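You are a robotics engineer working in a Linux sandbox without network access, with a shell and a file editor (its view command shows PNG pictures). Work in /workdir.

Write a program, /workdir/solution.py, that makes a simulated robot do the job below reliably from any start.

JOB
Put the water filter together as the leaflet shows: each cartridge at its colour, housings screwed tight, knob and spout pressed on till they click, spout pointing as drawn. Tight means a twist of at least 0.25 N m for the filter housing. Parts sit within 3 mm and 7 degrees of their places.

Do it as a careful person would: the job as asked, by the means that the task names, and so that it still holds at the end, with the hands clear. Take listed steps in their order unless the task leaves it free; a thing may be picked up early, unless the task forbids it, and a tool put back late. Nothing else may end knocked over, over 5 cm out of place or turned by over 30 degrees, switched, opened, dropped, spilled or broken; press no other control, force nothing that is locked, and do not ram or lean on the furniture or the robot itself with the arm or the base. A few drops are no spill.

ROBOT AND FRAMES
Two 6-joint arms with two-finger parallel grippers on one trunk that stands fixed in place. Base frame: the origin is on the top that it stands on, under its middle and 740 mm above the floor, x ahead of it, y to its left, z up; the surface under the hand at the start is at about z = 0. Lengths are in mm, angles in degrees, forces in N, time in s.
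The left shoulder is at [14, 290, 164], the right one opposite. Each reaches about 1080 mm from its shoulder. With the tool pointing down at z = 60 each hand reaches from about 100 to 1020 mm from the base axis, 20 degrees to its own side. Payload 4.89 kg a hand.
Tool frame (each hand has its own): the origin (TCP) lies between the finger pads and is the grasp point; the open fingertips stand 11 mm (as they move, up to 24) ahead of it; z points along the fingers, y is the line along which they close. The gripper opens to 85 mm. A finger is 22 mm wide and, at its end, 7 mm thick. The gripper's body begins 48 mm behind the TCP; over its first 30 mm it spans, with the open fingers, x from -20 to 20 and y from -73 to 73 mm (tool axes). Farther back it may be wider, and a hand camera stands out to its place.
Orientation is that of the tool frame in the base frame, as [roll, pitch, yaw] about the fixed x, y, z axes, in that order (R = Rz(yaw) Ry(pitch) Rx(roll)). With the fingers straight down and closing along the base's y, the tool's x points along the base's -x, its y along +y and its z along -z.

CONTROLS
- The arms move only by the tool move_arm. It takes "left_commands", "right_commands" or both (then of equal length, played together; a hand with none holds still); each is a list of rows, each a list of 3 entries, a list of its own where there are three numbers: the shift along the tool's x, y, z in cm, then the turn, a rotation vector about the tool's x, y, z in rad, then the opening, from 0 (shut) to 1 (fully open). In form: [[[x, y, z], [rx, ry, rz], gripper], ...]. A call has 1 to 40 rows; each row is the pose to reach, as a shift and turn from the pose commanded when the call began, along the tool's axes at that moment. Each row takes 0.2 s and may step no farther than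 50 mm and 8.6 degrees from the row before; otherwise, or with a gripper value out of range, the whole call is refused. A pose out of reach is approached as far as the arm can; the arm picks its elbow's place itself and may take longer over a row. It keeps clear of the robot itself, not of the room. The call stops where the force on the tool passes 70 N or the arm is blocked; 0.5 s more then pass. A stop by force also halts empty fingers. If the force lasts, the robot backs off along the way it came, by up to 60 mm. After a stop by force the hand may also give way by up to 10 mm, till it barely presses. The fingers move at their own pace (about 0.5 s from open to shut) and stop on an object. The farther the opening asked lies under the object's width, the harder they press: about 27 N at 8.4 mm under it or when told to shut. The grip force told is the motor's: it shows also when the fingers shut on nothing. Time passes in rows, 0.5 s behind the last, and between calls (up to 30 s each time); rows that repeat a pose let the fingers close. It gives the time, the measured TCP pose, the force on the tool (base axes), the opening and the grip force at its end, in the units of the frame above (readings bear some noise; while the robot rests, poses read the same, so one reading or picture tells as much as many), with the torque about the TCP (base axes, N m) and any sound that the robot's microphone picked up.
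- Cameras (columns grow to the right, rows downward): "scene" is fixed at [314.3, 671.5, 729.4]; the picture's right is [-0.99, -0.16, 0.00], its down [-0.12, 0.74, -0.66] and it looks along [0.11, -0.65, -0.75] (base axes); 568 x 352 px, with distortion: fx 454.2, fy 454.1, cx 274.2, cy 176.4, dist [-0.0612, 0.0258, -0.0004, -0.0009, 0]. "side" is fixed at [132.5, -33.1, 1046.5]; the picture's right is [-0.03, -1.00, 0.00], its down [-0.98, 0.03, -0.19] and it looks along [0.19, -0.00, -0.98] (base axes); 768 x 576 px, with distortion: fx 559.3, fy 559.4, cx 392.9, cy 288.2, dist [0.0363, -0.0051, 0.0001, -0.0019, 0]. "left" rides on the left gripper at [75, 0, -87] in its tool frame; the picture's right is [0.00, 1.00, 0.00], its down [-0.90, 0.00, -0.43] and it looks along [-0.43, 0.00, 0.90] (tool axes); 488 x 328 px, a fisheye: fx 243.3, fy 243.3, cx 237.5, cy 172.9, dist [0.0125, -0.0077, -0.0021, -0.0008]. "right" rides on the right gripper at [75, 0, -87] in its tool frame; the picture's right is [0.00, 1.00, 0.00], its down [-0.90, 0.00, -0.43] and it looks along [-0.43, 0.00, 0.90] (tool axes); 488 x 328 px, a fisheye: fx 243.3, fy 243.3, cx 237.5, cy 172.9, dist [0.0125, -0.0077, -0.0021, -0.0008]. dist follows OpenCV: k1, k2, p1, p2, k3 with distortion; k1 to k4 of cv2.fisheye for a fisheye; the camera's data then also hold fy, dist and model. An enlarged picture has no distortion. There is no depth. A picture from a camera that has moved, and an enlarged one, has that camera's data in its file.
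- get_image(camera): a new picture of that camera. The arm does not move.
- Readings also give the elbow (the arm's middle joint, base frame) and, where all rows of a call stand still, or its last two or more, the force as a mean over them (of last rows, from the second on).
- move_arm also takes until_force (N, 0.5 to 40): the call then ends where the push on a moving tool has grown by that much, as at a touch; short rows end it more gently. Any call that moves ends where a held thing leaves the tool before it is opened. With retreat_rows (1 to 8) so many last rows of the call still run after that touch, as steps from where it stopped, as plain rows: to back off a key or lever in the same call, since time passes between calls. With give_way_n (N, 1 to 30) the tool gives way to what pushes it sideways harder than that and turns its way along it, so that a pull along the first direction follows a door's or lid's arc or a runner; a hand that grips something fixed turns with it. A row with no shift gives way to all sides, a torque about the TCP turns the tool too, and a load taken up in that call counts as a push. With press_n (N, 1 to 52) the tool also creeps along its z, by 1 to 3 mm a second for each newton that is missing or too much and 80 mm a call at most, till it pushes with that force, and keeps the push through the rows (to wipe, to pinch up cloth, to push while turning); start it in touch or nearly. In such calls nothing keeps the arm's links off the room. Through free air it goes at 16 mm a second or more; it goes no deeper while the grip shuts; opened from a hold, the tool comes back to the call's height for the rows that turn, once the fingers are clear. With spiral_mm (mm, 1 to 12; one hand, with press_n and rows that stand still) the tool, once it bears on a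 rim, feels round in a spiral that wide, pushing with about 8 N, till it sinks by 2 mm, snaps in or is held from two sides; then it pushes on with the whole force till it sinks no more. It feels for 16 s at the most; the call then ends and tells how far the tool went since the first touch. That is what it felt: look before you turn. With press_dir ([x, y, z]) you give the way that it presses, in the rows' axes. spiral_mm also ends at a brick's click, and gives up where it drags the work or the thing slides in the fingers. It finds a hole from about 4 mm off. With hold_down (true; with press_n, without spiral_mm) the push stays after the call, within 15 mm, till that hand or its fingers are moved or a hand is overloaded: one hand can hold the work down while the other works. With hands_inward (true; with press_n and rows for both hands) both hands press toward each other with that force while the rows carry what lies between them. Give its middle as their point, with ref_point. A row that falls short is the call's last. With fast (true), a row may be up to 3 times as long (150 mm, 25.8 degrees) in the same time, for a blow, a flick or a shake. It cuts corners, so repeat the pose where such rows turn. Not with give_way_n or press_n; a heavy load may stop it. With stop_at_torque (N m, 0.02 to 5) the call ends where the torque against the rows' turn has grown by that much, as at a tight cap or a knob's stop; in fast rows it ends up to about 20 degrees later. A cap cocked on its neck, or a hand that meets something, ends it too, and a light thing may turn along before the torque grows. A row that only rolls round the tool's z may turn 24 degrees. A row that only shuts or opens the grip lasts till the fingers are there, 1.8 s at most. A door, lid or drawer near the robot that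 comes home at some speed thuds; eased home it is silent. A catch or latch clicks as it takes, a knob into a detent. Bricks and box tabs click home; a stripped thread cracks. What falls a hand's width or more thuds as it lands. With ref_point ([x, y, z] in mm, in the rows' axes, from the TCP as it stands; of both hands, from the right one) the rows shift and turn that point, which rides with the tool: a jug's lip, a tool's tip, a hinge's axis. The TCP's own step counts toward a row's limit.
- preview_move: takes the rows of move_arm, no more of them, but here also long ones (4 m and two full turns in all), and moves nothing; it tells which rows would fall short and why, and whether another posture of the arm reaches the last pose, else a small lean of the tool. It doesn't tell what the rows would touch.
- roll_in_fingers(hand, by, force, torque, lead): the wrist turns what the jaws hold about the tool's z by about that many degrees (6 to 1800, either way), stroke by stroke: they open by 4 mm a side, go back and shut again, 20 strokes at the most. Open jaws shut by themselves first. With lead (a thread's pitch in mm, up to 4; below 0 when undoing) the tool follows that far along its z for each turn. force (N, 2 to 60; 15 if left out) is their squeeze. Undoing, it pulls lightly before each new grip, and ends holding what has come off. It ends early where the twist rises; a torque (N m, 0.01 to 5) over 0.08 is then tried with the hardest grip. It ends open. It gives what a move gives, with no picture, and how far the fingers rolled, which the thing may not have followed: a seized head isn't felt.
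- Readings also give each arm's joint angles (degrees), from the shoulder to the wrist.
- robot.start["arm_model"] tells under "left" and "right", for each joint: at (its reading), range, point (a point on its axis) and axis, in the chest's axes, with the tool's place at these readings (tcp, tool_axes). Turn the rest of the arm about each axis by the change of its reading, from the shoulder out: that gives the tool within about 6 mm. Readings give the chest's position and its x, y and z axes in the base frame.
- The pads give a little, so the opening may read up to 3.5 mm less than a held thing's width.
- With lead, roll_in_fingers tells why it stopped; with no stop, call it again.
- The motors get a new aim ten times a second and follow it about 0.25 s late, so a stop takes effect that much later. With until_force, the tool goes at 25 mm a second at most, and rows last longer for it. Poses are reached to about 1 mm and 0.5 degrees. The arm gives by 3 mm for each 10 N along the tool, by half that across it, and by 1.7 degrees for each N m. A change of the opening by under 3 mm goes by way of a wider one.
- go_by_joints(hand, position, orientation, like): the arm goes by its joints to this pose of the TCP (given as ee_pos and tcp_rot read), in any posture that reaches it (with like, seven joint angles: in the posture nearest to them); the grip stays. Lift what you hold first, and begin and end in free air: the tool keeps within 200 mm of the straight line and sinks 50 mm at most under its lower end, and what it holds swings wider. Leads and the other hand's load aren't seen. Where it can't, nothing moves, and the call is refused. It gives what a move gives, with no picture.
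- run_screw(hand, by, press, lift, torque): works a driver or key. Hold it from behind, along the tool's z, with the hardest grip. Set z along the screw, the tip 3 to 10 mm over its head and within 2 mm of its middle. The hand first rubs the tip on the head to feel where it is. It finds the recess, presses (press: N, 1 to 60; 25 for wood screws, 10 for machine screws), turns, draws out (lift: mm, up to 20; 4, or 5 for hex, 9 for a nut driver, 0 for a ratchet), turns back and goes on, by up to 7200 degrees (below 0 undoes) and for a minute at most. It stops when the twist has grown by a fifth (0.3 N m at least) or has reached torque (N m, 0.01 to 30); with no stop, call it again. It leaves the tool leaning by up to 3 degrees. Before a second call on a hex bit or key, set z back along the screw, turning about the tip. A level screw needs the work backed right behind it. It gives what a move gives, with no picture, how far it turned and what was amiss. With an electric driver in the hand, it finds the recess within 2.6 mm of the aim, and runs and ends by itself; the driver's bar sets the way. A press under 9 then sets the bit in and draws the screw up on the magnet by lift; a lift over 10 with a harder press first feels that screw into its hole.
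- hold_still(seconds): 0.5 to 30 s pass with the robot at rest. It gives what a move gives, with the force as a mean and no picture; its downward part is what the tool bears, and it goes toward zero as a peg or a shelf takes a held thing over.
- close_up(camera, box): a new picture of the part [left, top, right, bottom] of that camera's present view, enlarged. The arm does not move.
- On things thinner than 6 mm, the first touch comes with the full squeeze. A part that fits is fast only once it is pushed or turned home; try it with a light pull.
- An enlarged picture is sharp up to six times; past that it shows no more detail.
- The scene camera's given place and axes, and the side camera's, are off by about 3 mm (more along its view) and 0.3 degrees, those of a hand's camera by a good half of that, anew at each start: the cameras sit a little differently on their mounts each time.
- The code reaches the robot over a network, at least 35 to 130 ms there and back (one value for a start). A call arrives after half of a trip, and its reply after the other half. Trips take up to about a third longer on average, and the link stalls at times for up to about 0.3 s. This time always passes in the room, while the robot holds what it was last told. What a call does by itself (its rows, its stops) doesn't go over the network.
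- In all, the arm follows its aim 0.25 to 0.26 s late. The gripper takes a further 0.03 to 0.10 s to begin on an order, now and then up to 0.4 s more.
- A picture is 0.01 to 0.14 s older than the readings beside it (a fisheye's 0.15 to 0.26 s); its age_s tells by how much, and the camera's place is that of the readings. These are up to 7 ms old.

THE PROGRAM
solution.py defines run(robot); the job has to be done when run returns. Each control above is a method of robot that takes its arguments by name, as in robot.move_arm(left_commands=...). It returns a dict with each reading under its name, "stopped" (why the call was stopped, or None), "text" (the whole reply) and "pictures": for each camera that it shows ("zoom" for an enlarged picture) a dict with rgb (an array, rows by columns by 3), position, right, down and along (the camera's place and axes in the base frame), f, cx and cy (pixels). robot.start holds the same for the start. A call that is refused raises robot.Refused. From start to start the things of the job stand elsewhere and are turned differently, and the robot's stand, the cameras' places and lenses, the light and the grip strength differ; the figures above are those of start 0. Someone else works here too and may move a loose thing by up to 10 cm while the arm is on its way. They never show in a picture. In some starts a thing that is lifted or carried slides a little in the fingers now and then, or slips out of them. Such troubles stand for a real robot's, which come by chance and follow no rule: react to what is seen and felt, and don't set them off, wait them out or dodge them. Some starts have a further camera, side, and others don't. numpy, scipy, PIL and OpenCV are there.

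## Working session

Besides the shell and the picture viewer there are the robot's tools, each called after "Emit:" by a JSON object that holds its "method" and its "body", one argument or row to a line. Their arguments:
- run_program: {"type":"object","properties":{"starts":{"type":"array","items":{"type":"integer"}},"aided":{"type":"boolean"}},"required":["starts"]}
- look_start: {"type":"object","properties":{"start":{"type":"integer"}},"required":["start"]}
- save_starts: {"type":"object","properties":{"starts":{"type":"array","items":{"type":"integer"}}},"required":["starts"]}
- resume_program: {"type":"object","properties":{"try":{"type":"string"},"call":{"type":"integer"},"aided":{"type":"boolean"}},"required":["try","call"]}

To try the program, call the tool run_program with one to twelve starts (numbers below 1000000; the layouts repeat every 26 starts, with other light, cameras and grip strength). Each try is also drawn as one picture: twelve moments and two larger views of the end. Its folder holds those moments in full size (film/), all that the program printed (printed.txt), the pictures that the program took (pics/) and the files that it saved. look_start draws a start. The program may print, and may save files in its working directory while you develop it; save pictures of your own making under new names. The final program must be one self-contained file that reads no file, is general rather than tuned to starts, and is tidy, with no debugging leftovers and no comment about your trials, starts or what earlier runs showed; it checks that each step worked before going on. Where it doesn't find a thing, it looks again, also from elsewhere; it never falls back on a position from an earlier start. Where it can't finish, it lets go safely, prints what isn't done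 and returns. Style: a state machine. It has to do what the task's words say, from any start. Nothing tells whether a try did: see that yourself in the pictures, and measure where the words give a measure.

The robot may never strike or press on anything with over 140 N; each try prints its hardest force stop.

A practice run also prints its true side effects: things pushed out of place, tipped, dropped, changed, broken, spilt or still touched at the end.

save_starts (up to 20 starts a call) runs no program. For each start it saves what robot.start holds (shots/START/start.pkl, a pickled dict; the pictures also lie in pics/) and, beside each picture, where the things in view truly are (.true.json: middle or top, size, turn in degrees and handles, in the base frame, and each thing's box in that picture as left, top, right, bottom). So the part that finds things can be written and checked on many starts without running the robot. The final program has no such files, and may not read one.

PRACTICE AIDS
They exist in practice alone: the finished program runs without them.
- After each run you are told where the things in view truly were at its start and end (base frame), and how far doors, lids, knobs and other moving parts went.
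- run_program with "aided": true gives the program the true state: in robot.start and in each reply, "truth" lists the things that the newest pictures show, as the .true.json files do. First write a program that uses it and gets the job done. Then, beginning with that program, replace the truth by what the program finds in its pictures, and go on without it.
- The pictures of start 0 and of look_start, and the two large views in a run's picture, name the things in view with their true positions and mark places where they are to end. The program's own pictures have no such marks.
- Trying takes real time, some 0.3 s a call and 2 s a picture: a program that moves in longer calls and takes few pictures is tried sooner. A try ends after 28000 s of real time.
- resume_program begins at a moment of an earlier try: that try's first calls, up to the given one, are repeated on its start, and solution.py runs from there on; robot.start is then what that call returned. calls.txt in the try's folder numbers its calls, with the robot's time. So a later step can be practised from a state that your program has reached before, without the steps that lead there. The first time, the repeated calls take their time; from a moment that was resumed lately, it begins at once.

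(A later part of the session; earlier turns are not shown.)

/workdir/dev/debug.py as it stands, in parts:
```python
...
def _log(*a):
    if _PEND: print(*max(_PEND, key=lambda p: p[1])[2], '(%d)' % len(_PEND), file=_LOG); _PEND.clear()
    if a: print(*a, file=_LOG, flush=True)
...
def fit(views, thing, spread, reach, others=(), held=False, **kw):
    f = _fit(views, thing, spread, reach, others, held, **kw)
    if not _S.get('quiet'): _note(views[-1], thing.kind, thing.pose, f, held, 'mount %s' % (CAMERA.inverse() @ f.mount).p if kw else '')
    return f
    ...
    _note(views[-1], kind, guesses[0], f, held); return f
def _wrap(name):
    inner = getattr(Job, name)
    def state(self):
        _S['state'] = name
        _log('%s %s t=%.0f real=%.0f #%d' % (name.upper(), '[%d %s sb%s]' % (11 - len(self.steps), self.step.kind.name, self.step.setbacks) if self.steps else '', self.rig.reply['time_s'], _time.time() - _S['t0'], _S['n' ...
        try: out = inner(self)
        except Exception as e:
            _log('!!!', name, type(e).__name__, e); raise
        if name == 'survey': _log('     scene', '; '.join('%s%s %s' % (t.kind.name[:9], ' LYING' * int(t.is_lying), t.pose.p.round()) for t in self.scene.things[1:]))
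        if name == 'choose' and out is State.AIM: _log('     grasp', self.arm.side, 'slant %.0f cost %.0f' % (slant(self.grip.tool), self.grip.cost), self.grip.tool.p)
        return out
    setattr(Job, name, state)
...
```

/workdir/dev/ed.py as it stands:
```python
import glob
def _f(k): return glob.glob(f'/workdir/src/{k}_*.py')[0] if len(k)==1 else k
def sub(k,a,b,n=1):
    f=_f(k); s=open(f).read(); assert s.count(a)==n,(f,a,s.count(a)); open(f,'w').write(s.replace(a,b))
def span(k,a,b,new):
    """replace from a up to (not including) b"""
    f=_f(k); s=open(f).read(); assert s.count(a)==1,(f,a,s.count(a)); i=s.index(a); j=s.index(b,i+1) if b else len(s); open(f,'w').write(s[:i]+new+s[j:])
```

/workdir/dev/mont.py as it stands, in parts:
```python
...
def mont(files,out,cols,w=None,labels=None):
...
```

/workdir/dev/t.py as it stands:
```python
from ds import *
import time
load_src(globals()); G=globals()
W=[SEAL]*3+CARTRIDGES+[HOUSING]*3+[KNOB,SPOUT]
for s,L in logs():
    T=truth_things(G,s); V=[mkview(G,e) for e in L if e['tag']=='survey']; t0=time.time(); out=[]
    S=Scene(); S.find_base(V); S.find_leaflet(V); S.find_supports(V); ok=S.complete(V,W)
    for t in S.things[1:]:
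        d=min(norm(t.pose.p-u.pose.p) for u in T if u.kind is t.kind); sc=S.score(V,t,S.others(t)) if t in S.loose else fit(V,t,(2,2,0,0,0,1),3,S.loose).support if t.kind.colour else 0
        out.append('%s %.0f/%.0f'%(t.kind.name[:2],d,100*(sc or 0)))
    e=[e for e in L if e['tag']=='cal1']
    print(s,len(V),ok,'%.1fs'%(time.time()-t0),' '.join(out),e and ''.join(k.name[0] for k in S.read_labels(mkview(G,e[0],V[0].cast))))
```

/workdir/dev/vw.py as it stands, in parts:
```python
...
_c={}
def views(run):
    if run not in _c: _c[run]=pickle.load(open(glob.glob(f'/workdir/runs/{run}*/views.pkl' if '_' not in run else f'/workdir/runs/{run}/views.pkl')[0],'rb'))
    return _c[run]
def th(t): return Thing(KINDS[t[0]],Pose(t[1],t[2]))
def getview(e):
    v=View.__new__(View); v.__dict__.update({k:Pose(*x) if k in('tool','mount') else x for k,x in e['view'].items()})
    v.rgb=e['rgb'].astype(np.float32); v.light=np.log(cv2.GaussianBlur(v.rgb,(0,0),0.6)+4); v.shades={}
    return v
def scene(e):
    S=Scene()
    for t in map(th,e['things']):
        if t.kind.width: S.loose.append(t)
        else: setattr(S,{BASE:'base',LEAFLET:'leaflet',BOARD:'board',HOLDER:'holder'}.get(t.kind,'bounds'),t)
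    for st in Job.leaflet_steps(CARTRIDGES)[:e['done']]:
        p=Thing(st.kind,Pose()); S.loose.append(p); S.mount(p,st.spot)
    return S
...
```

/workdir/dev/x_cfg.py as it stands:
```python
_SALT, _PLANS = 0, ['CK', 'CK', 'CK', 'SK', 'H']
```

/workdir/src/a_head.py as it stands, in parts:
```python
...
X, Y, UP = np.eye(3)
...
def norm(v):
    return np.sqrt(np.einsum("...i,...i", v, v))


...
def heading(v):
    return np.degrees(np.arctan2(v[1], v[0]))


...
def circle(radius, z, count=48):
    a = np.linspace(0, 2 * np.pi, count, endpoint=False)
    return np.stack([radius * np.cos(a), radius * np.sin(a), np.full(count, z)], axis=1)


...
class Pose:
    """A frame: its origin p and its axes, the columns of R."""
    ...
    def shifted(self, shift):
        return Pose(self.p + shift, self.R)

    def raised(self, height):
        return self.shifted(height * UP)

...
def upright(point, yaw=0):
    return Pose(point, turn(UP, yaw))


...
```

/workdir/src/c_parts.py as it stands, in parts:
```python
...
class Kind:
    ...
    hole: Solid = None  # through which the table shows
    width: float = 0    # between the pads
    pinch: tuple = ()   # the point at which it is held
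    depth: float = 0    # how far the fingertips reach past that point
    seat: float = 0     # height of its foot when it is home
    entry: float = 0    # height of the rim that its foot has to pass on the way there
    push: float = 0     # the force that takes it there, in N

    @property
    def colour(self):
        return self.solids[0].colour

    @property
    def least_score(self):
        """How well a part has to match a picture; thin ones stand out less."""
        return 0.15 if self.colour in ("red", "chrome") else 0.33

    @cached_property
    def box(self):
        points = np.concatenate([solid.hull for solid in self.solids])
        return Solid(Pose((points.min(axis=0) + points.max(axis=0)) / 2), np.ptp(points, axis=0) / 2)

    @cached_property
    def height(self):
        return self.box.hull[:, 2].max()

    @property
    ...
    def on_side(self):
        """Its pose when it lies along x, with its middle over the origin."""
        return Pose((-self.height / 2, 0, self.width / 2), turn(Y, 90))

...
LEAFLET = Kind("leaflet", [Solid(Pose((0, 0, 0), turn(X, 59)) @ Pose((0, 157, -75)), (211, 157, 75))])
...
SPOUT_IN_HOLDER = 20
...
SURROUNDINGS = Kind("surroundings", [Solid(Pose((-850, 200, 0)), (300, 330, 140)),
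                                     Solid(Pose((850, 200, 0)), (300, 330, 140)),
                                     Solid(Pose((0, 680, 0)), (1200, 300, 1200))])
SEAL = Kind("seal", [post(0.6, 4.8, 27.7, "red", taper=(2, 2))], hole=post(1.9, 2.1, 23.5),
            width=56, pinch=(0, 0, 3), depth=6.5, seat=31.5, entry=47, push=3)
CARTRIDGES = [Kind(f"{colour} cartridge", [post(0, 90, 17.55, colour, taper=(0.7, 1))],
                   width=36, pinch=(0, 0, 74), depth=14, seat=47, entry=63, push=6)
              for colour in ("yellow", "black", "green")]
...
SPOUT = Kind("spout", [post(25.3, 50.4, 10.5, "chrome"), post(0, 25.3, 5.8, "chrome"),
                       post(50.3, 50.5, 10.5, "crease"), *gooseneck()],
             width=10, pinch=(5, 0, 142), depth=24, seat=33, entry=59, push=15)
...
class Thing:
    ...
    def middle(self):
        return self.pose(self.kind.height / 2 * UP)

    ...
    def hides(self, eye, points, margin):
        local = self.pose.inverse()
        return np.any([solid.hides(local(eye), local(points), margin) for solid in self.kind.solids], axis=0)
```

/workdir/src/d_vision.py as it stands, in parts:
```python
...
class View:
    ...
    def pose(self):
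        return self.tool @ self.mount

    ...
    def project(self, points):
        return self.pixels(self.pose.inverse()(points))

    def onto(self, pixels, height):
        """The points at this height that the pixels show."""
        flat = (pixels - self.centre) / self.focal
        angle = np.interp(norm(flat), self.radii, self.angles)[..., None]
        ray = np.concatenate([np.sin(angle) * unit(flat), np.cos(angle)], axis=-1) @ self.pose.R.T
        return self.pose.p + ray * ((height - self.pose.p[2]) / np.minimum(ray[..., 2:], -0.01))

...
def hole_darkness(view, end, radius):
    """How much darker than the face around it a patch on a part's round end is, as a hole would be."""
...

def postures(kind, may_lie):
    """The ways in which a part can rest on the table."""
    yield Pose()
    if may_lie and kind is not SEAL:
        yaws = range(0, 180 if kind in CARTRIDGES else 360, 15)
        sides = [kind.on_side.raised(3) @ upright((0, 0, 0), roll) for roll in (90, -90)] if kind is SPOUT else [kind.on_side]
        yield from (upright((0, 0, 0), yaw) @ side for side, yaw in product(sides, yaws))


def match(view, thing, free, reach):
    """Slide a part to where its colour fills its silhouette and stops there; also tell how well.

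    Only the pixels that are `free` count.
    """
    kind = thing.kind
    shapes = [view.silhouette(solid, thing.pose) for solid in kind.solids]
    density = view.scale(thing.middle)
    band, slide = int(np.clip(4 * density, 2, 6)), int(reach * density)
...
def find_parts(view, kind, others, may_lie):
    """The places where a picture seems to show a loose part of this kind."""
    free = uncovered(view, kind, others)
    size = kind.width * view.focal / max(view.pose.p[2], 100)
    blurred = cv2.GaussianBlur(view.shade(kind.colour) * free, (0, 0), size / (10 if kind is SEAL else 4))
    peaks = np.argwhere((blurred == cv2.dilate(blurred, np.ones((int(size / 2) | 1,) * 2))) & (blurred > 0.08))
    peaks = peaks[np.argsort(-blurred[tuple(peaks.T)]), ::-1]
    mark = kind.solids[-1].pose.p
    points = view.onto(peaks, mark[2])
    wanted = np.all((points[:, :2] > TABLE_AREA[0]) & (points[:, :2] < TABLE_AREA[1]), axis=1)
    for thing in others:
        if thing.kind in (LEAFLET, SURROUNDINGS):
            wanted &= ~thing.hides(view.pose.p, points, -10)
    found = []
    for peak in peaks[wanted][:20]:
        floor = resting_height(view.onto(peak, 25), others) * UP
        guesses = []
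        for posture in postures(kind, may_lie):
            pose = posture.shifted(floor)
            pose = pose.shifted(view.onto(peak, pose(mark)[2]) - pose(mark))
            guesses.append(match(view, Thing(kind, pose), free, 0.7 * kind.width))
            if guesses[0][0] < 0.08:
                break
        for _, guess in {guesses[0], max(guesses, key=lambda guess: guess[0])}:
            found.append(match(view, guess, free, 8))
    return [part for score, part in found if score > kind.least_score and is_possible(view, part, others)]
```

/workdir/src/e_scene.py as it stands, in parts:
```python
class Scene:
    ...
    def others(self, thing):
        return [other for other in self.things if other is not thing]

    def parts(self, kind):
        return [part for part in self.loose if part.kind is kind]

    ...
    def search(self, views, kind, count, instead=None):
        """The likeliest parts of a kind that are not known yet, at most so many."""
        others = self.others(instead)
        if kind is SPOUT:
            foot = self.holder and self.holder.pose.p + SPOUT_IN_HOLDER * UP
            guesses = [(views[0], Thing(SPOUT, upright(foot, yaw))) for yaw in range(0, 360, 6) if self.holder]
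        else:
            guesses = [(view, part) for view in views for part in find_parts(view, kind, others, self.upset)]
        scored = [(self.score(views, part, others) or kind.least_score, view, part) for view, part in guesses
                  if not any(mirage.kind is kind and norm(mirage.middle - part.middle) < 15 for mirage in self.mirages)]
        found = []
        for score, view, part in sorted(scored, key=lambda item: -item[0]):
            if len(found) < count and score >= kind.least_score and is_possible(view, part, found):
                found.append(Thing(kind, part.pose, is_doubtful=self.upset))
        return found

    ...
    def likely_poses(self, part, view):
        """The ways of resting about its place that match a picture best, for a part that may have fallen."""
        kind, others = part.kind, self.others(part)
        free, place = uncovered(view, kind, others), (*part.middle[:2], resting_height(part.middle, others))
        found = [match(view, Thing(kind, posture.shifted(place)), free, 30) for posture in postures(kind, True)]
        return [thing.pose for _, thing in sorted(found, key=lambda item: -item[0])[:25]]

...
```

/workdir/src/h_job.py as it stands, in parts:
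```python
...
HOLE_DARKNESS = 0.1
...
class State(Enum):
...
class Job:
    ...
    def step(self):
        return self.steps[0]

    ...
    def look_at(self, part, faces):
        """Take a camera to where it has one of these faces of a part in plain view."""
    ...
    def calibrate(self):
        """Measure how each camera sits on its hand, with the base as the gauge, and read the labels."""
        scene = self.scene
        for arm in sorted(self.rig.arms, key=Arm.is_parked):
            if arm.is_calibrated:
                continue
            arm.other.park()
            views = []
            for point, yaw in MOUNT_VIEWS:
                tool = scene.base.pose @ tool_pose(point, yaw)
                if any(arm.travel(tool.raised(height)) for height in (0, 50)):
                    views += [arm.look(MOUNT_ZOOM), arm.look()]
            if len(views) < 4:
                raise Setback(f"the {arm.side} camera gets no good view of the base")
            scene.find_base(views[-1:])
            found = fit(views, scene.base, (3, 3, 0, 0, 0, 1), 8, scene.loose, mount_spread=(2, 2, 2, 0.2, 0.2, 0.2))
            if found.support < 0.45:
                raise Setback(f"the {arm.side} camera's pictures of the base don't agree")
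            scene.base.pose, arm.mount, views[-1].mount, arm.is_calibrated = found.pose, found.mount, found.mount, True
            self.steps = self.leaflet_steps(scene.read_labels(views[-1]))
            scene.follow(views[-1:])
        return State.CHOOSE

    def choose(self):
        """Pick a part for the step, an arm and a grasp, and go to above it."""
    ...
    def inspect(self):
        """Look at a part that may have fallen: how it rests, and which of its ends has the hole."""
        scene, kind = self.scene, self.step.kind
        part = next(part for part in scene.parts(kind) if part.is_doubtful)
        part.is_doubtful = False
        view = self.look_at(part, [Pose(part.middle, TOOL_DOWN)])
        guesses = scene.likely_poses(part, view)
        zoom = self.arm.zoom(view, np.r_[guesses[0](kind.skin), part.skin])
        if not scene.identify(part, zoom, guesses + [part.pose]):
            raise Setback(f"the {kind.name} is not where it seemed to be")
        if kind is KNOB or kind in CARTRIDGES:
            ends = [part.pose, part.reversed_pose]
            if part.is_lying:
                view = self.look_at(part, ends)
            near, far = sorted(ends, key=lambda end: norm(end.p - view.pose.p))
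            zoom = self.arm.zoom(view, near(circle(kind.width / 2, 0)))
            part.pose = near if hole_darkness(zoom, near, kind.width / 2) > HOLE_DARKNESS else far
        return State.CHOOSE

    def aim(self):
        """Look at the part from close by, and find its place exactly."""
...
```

```bash
cd /workdir && cat dev/plan_test.py dev/plan2.py
```

```text
from ds import *
import time
load_src(globals()); G=globals()
class Rb: pass
def mkrig(s):
    r=Rb(); r.start=pickle.load(open(f'/workdir/shots/{s}/start.pkl','rb')); r.Refused=KeyError
    J=Job(r); rig=J.rig; rig.reply=dict(r.start)
    T=truth_things(G,s); S=rig.scene
    for t in T:
        if t.kind.width: S.loose.append(t)
        else: setattr(S,{BASE:'base',LEAFLET:'leaflet',BOARD:'board',HOLDER:'holder'}[t.kind],t)
    S.bounds=Thing(SURROUNDINGS,S.base.pose)
    def follow(self,poses): put(self,poses[-1]); self.rig.n=getattr(self.rig,'n',0)+len(poses)
    Arm.follow=follow; Arm.accepts=lambda self,p: True
    return J
def put(arm,pose,gap=None):
    d=arm.rig.reply; d[arm.side+'_ee_pos']=pose.p; d[arm.side+'_tcp_rot']=Rotation.from_matrix(pose.R).as_euler('xyz',True)
    d[arm.side+'_finger_gap']=arm.opening if gap is None else gap
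if __name__=='__main__':
  for s in map(int,sys.argv[1:]):
    J=mkrig(s); S=J.scene; out=[]; t0=time.time()
    for arm in J.rig.arms: put(arm,arm.kinematics.poses(PARKS)[0])
    o=''
    for hand,point,yaw,lean in OUTLOOKS:
        arm=J.rig.arms[hand]; arm.other.park(); o+='+' if arm.travel(tool_pose(point,yaw,lean)) else '-'
    for arm in J.rig.arms:
        arm.other.park(); o+=' '
        for point,yaw in MOUNT_VIEWS: o+='+' if arm.travel(S.base.pose@tool_pose(point,yaw)) else '-'
    while J.steps:
        k=J.step.kind
        try:
            J.choose(); g=J.grip; arm=g.arm; S.loose.remove(g.part); arm.load=Thing(k,g.hold.inverse()); put(arm,g.tool.raised(48),k.width); arm.opening=k.width
            J.carry(); yaw=wrap(heading(-arm.pose.R[:,0]))
            out.append('%s%s%s%d>%d'%(k.name[0],arm.side[0].upper(),'/%d/'%round(slant(g.tool)) if slant(g.tool)>1 else '',round(wrap(heading(-g.tool.R[:,0]))),round(yaw)))
            put(arm,J.over_seat(k.seat+60),k.width+18); arm.load=None
        except Setback as e:
            out.append('FAIL '+str(e)); J.arm.load=None
        p=Thing(k,J.seat); S.loose.append(p); S.mount(p,J.steps.pop(0).spot)
    print(s,o,'%.0fs'%(time.time()-t0),J.rig.n,' '.join(out),flush=True)
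from plan_test import *
import vw, os
def conv(t): return Thing(next(k for k in [BASE,LEAFLET,BOARD,HOLDER,SEAL,*CARTRIDGES,HOUSING,KNOB,SPOUT] if k.name==t[0]),Pose(t[1],t[2]))
def solve(J,part,verbose=True):
    S=J.scene; k=part.kind; out=[]
    for arm in J.rig.arms: put(arm,arm.kinematics.poses(PARKS)[0])
    try:
        for faces in ([Pose(part.middle,TOOL_DOWN)],[part.pose,part.reversed_pose])[:2 if part.is_lying else 1]:
            out.append('look' if next(outlooks(J.rig,part,faces),None) else 'NOLOOK')
        for n in range(4):
            J.choose(); g=J.grip; arm=g.arm; S.loose.remove(g.part); arm.load=Thing(k,g.hold.inverse()); put(arm,g.tool.raised(48),k.width); arm.opening=k.width
            J.carry(); out.append('%s %s %.0f>%.0f'%(arm.side[0].upper(),g.goal.name,slant(g.tool),slant(arm.pose)))
            if g.goal is Goal.SEAT: return True,out
            S.loose.append(Thing(k,arm.held[0].pose.raised(-HOVER))); arm.load=None; put(arm,arm.pose,k.width+18)
    except Setback as e: out.append('FAIL '+str(e))
    return False,out
def fresh(s,k):
    J=mkrig(s); J.rig.n=0
    for arm in J.rig.arms: arm.aim=arm.pose
    while J.step.kind is not k:
        p=J.scene.parts(J.step.kind)[0]; J.scene.mount(p,J.steps.pop(0).spot)
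    return J
if __name__=='__main__':
    rng=np.random.default_rng(int(sys.argv[1])); ok=n=0
    for trial in range(int(sys.argv[2])):
        s=rng.integers(26); k=[*CARTRIDGES,HOUSING,HOUSING,HOUSING,KNOB,SPOUT][rng.integers(8)]; J=fresh(s,k); S=J.scene
        P=S.parts(k); part=P[rng.integers(len(P))]; home=part.pose.p*(1,1,0)
        # other housings stay as obstacles only
        if k is HOUSING:
            for q in P:
                if q is not part: q.kind=Kind('x',HOUSING.solids)
        L=list(postures(k,True))[1:]
        while True:
            part.pose=(upright((0,0,0),180*rng.integers(2))@L[rng.integers(len(L))]).shifted(home+np.r_[rng.normal(0,55,2),0])
            if min([t.distance(part.skin).min() for t in S.others(part)]+[m.distance(part.skin).min() for m in MAST+ARM_FEET])>0: break
        t0=time.time(); good,out=solve(J,part); ok+=good; n+=1
        if not good or len(sys.argv)>3: print(s,k.name,part.middle.round(),'hd %.0f'%heading(part.pose.axis),'clear %.0f'%min([t.distance(part.skin).min() for t in S.others(part)]+[m.distance(part.skin).min() for m in MAST+ARM_FEET]),'%.0fs'%(time.time()-t0),out,flush=True)
    print(ok,'of',n)
```

```bash
cd /workdir/dev && export OMP_NUM_THREADS=1 && cat > t4.py <<'EOF'
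from vw import *
import os,vw
ims=[];lab=[]
for run in sorted(os.path.basename(d) for d in glob.glob('/workdir/runs/020_start*')):
    E=views(run); seen=set()
    for i,e in enumerate(E):
        if e['state']=='inspect' and not e['view']['is_fisheye'] and E[i-1]['fits']:
            f=max(E[i-1]['fits'],key=lambda f:f[3]); t=th(f); v=getview(e); key=(f[0],tuple((t.middle/30).round()))
            if key in seen: continue
            seen.add(key)
            near=min(t.pose,t.reversed_pose,key=lambda end:norm(end.p-v.pose.p)); r=t.kind.width/2
            im=e['rgb'][...,::-1].copy()
            for s in (.6,1):
                for u in v.project(near(circle(s*r,0,16))): cv2.circle(im,tuple(u.round().astype(int)),2,(255,0,255),-1)
            ims.append(im); lab.append('%s:%d %.3f'%(run[9:],i,hole_darkness(v,near,r)))
    vw._c.clear()
mont(ims[:18],'/tmp/m.png',6,240,lab[:18]); print(len(ims), lab)
EOF
python3 t4.py
```

```text
8 ['15:18 0.452', '19:18 0.282', '19:29 0.168', '20:18 0.031', '21:30 0.506', '24:18 0.048', '25:18 0.326', '26:18 0.338']
```

View /tmp/m.png

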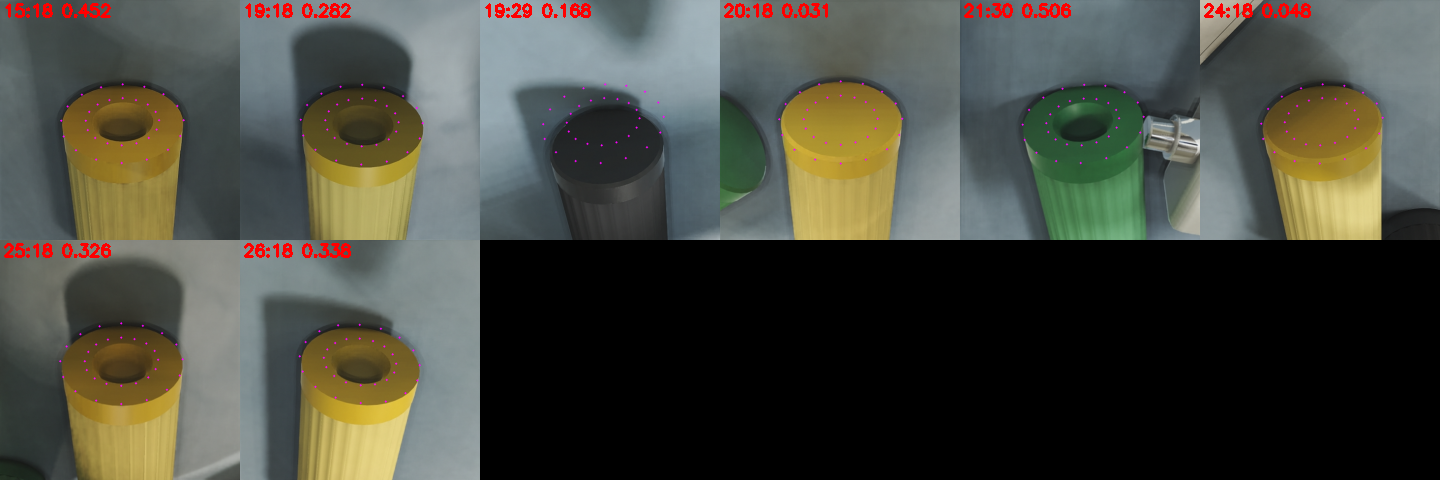

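```bash
cd /workdir/dev && export OMP_NUM_THREADS=1 && cat > e1.py <<'EOF'
from ed import *
sub('c','''    @cached_property
    def box(self):''','''    @property
    def mark(self):
        """Its biggest coloured piece, by which it is searched for."""
        return max((solid for solid in self.solids if solid.colour), key=lambda solid: solid.half[0] * solid.half.prod())

    @cached_property
    def box(self):''')
span('d','def postures(kind, may_lie):','def match(','''def postures(kind, may_lie):
    """The ways in which a part can rest on the table."""
    if kind is SPOUT:
        sides = [kind.on_side.raised(3) @ upright((0, 0, 0), roll) for roll in (90, -90)]
    else:
        sides = [kind.on_side] if may_lie and kind is not SEAL else []
        yield Pose()
    for side, yaw in product(sides, range(0, 180 if kind in CARTRIDGES else 360, 15)):
        yield upright((0, 0, 0), yaw) @ side


''')
sub('d','''    size = kind.width * view.focal / max(view.pose.p[2], 100)
''','''    mark, size = kind.mark.pose.p, 2 * kind.mark.half[0] * view.focal / max(view.pose.p[2], 100)
''')
sub('d','''    mark = kind.solids[-1].pose.p
    points = view.onto(peaks, mark[2])
''','''    points = view.onto(peaks, next(postures(kind, may_lie))(mark)[2])
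''')
sub('d','''        if thing.kind in (LEAFLET, SURROUNDINGS):
            wanted''','''        if thing.kind in (LEAFLET, SURROUNDINGS):
            wanted''')
sub('d','''            wanted &= ~thing.hides(view.pose.p, points, -10)
''','''            wanted &= ~thing.hides(view.pose.p, points, -10)
        elif kind is SPOUT:
            wanted &= ~thing.hides(view.pose.p, points, 2)
''')
sub('d','''            if guesses[0][0] < 0.08:
''','''            if guesses[0][0] < 0.08 and kind is not SPOUT:
''')
span('e','''        if kind is SPOUT:
            foot = self.holder and''','''        scored = [''','''        guesses = []
        if kind is SPOUT and self.holder:
            foot = self.holder.pose.p + SPOUT_IN_HOLDER * UP
            guesses += [(views[0], Thing(SPOUT, upright(foot, yaw))) for yaw in range(0, 360, 6)]
        if kind is not SPOUT or self.upset:
            guesses += [(view, part) for view in views for part in find_parts(view, kind, others, self.upset)]
''')
sub('e','''        found = [match(view, Thing(kind, posture.shifted(place)), free, 30) for posture in postures(kind, True)]
''','''        poses = [posture.shifted(place - posture(kind.height / 2 * UP) * (1, 1, 0)) for posture in postures(kind, True)]
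        found = [match(view, Thing(kind, pose), free, 30) for pose in poses]
''')
sub('h','''            zoom = self.arm.zoom(view, near(circle(kind.width / 2, 0)))
            part.pose = near if''','''            zoom = self.arm.zoom(view, near(circle(kind.width / 2, 0)))
            near, far = (end.shifted(fit([zoom], part, (2, 2, 1, 0, 0, 0), 4).pose.p - part.pose.p) for end in (near, far))
            part.pose = near if''') if 0 else None
span('h','''            ends = [part.pose, part.reversed_pose]
''','''        return State.CHOOSE

    def aim''','''            if part.is_lying:
                view = self.look_at(part, [part.pose, part.reversed_pose])
            part.pose = min(part.pose, part.reversed_pose, key=lambda end: norm(end.p - view.pose.p))
            zoom = self.arm.zoom(view, part.pose(circle(kind.width / 2, 0)))
            part.pose = fit([zoom], part, (2, 2, 0, 0, 0, 0), 4, scene.others(part)).pose
            if hole_darkness(zoom, part.pose, kind.width / 2) < HOLE_DARKNESS:
                part.pose = part.reversed_pose
''')
EOF
python3 e1.py && sed -i "s/^_SALT.*/_SALT, _PLANS = 0, ['C', 'C', 'CK', 'KP', 'H', 'H', 'SP']/" x_cfg.py && python3 - <<'EOF'
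from ed import *
sub('/workdir/dev/debug.py',"_log('     grasp', self.arm.side,","_log('     grasp', self.arm.side, self.grip.goal.name,")
sub('/workdir/dev/debug.py',"def _wrap(name):","""_hd = hole_darkness
def hole_darkness(v, end, r):
    d = _hd(v, end, r); _log('     hole v%d %.3f' % (v.index, d)); return d
def _wrap(name):""")
sub('/workdir/dev/debug.py',"""        if name == 'choose' and""","""        if name == 'inspect': _log('     parts', '; '.join('%s tilt %.0f axis %.0f' % (t.middle.round(), t.pose.tilt, heading(t.pose.axis)) for t in self.scene.parts(self.step.kind)))
        if name == 'choose' and""")
EOF
cd /workdir && dev/build.sh dev/debug.py dev/x_drop.py dev/x_cfg.py && cd dev && (python3 plan_test.py 15 25 & python3 t.py 2>&1 | tail -5; wait)
```

```text
1920 solution.py
15 ++++++++ +++ +++ 30s 509 sL-90>0 sL-90>0 sL/15/60>0 yL0>0 bL0>0 gR45>0 hR0>0 hR0>30 hR0>30 kR45>30 sR-88>-90
25 ++++++++ +++ +++ 20s 616 sL-90>0 sR90>0 sR90>0 yL0>0 bL0>0 gR45>0 hR0>0 hR0>-30 hL-150>-30 kL-150>30 sR-86>-90
21 2 True 23.7s ba 1/87 le 2/0 se 2/92 sp 4/69 se 3/41 se 2/38 se 4/38 ye 0/78 gr 4/88 ho 2/71 ho 1/73 ho 1/71 sp 4/35 bl 1/95 kn 2/70 ybg
25 2 False 17.4s ba 3/70 le 3/0 se 2/72 sp 2/78 se 3/36 se 2/35 se 5/35 ye 2/75 gr 1/85 ho 2/63 ho 3/62 sp 2/34 bl 2/85 kn 2/82 ybg
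30 2 True 21.6s ba 2/51 le 19/0 se 2/71 sp 3/54 se 2/33 se 1/31 se 4/31 ye 4/76 gr 2/83 ho 1/79 ho 2/68 ho 2/68 sp 3/33 bl 4/92 kn 1/73 ybg
44 1 True 12.5s ba 3/82 le 5/0 se 1/52 sp 4/62 se 3/37 se 3/37 se 3/35 ye 2/82 gr 1/87 ho 3/76 ho 3/77 ho 6/69 sp 4/34 bl 4/97 kn 6/103 []
9 2 True 17.4s ba 3/67 le 4/0 se 1/42 sp 2/67 se 3/32 se 4/30 se 3/28 ye 4/73 gr 1/86 ho 2/82 ho 3/77 ho 3/57 sp 2/34 bl 5/83 kn 4/67 ybg
```

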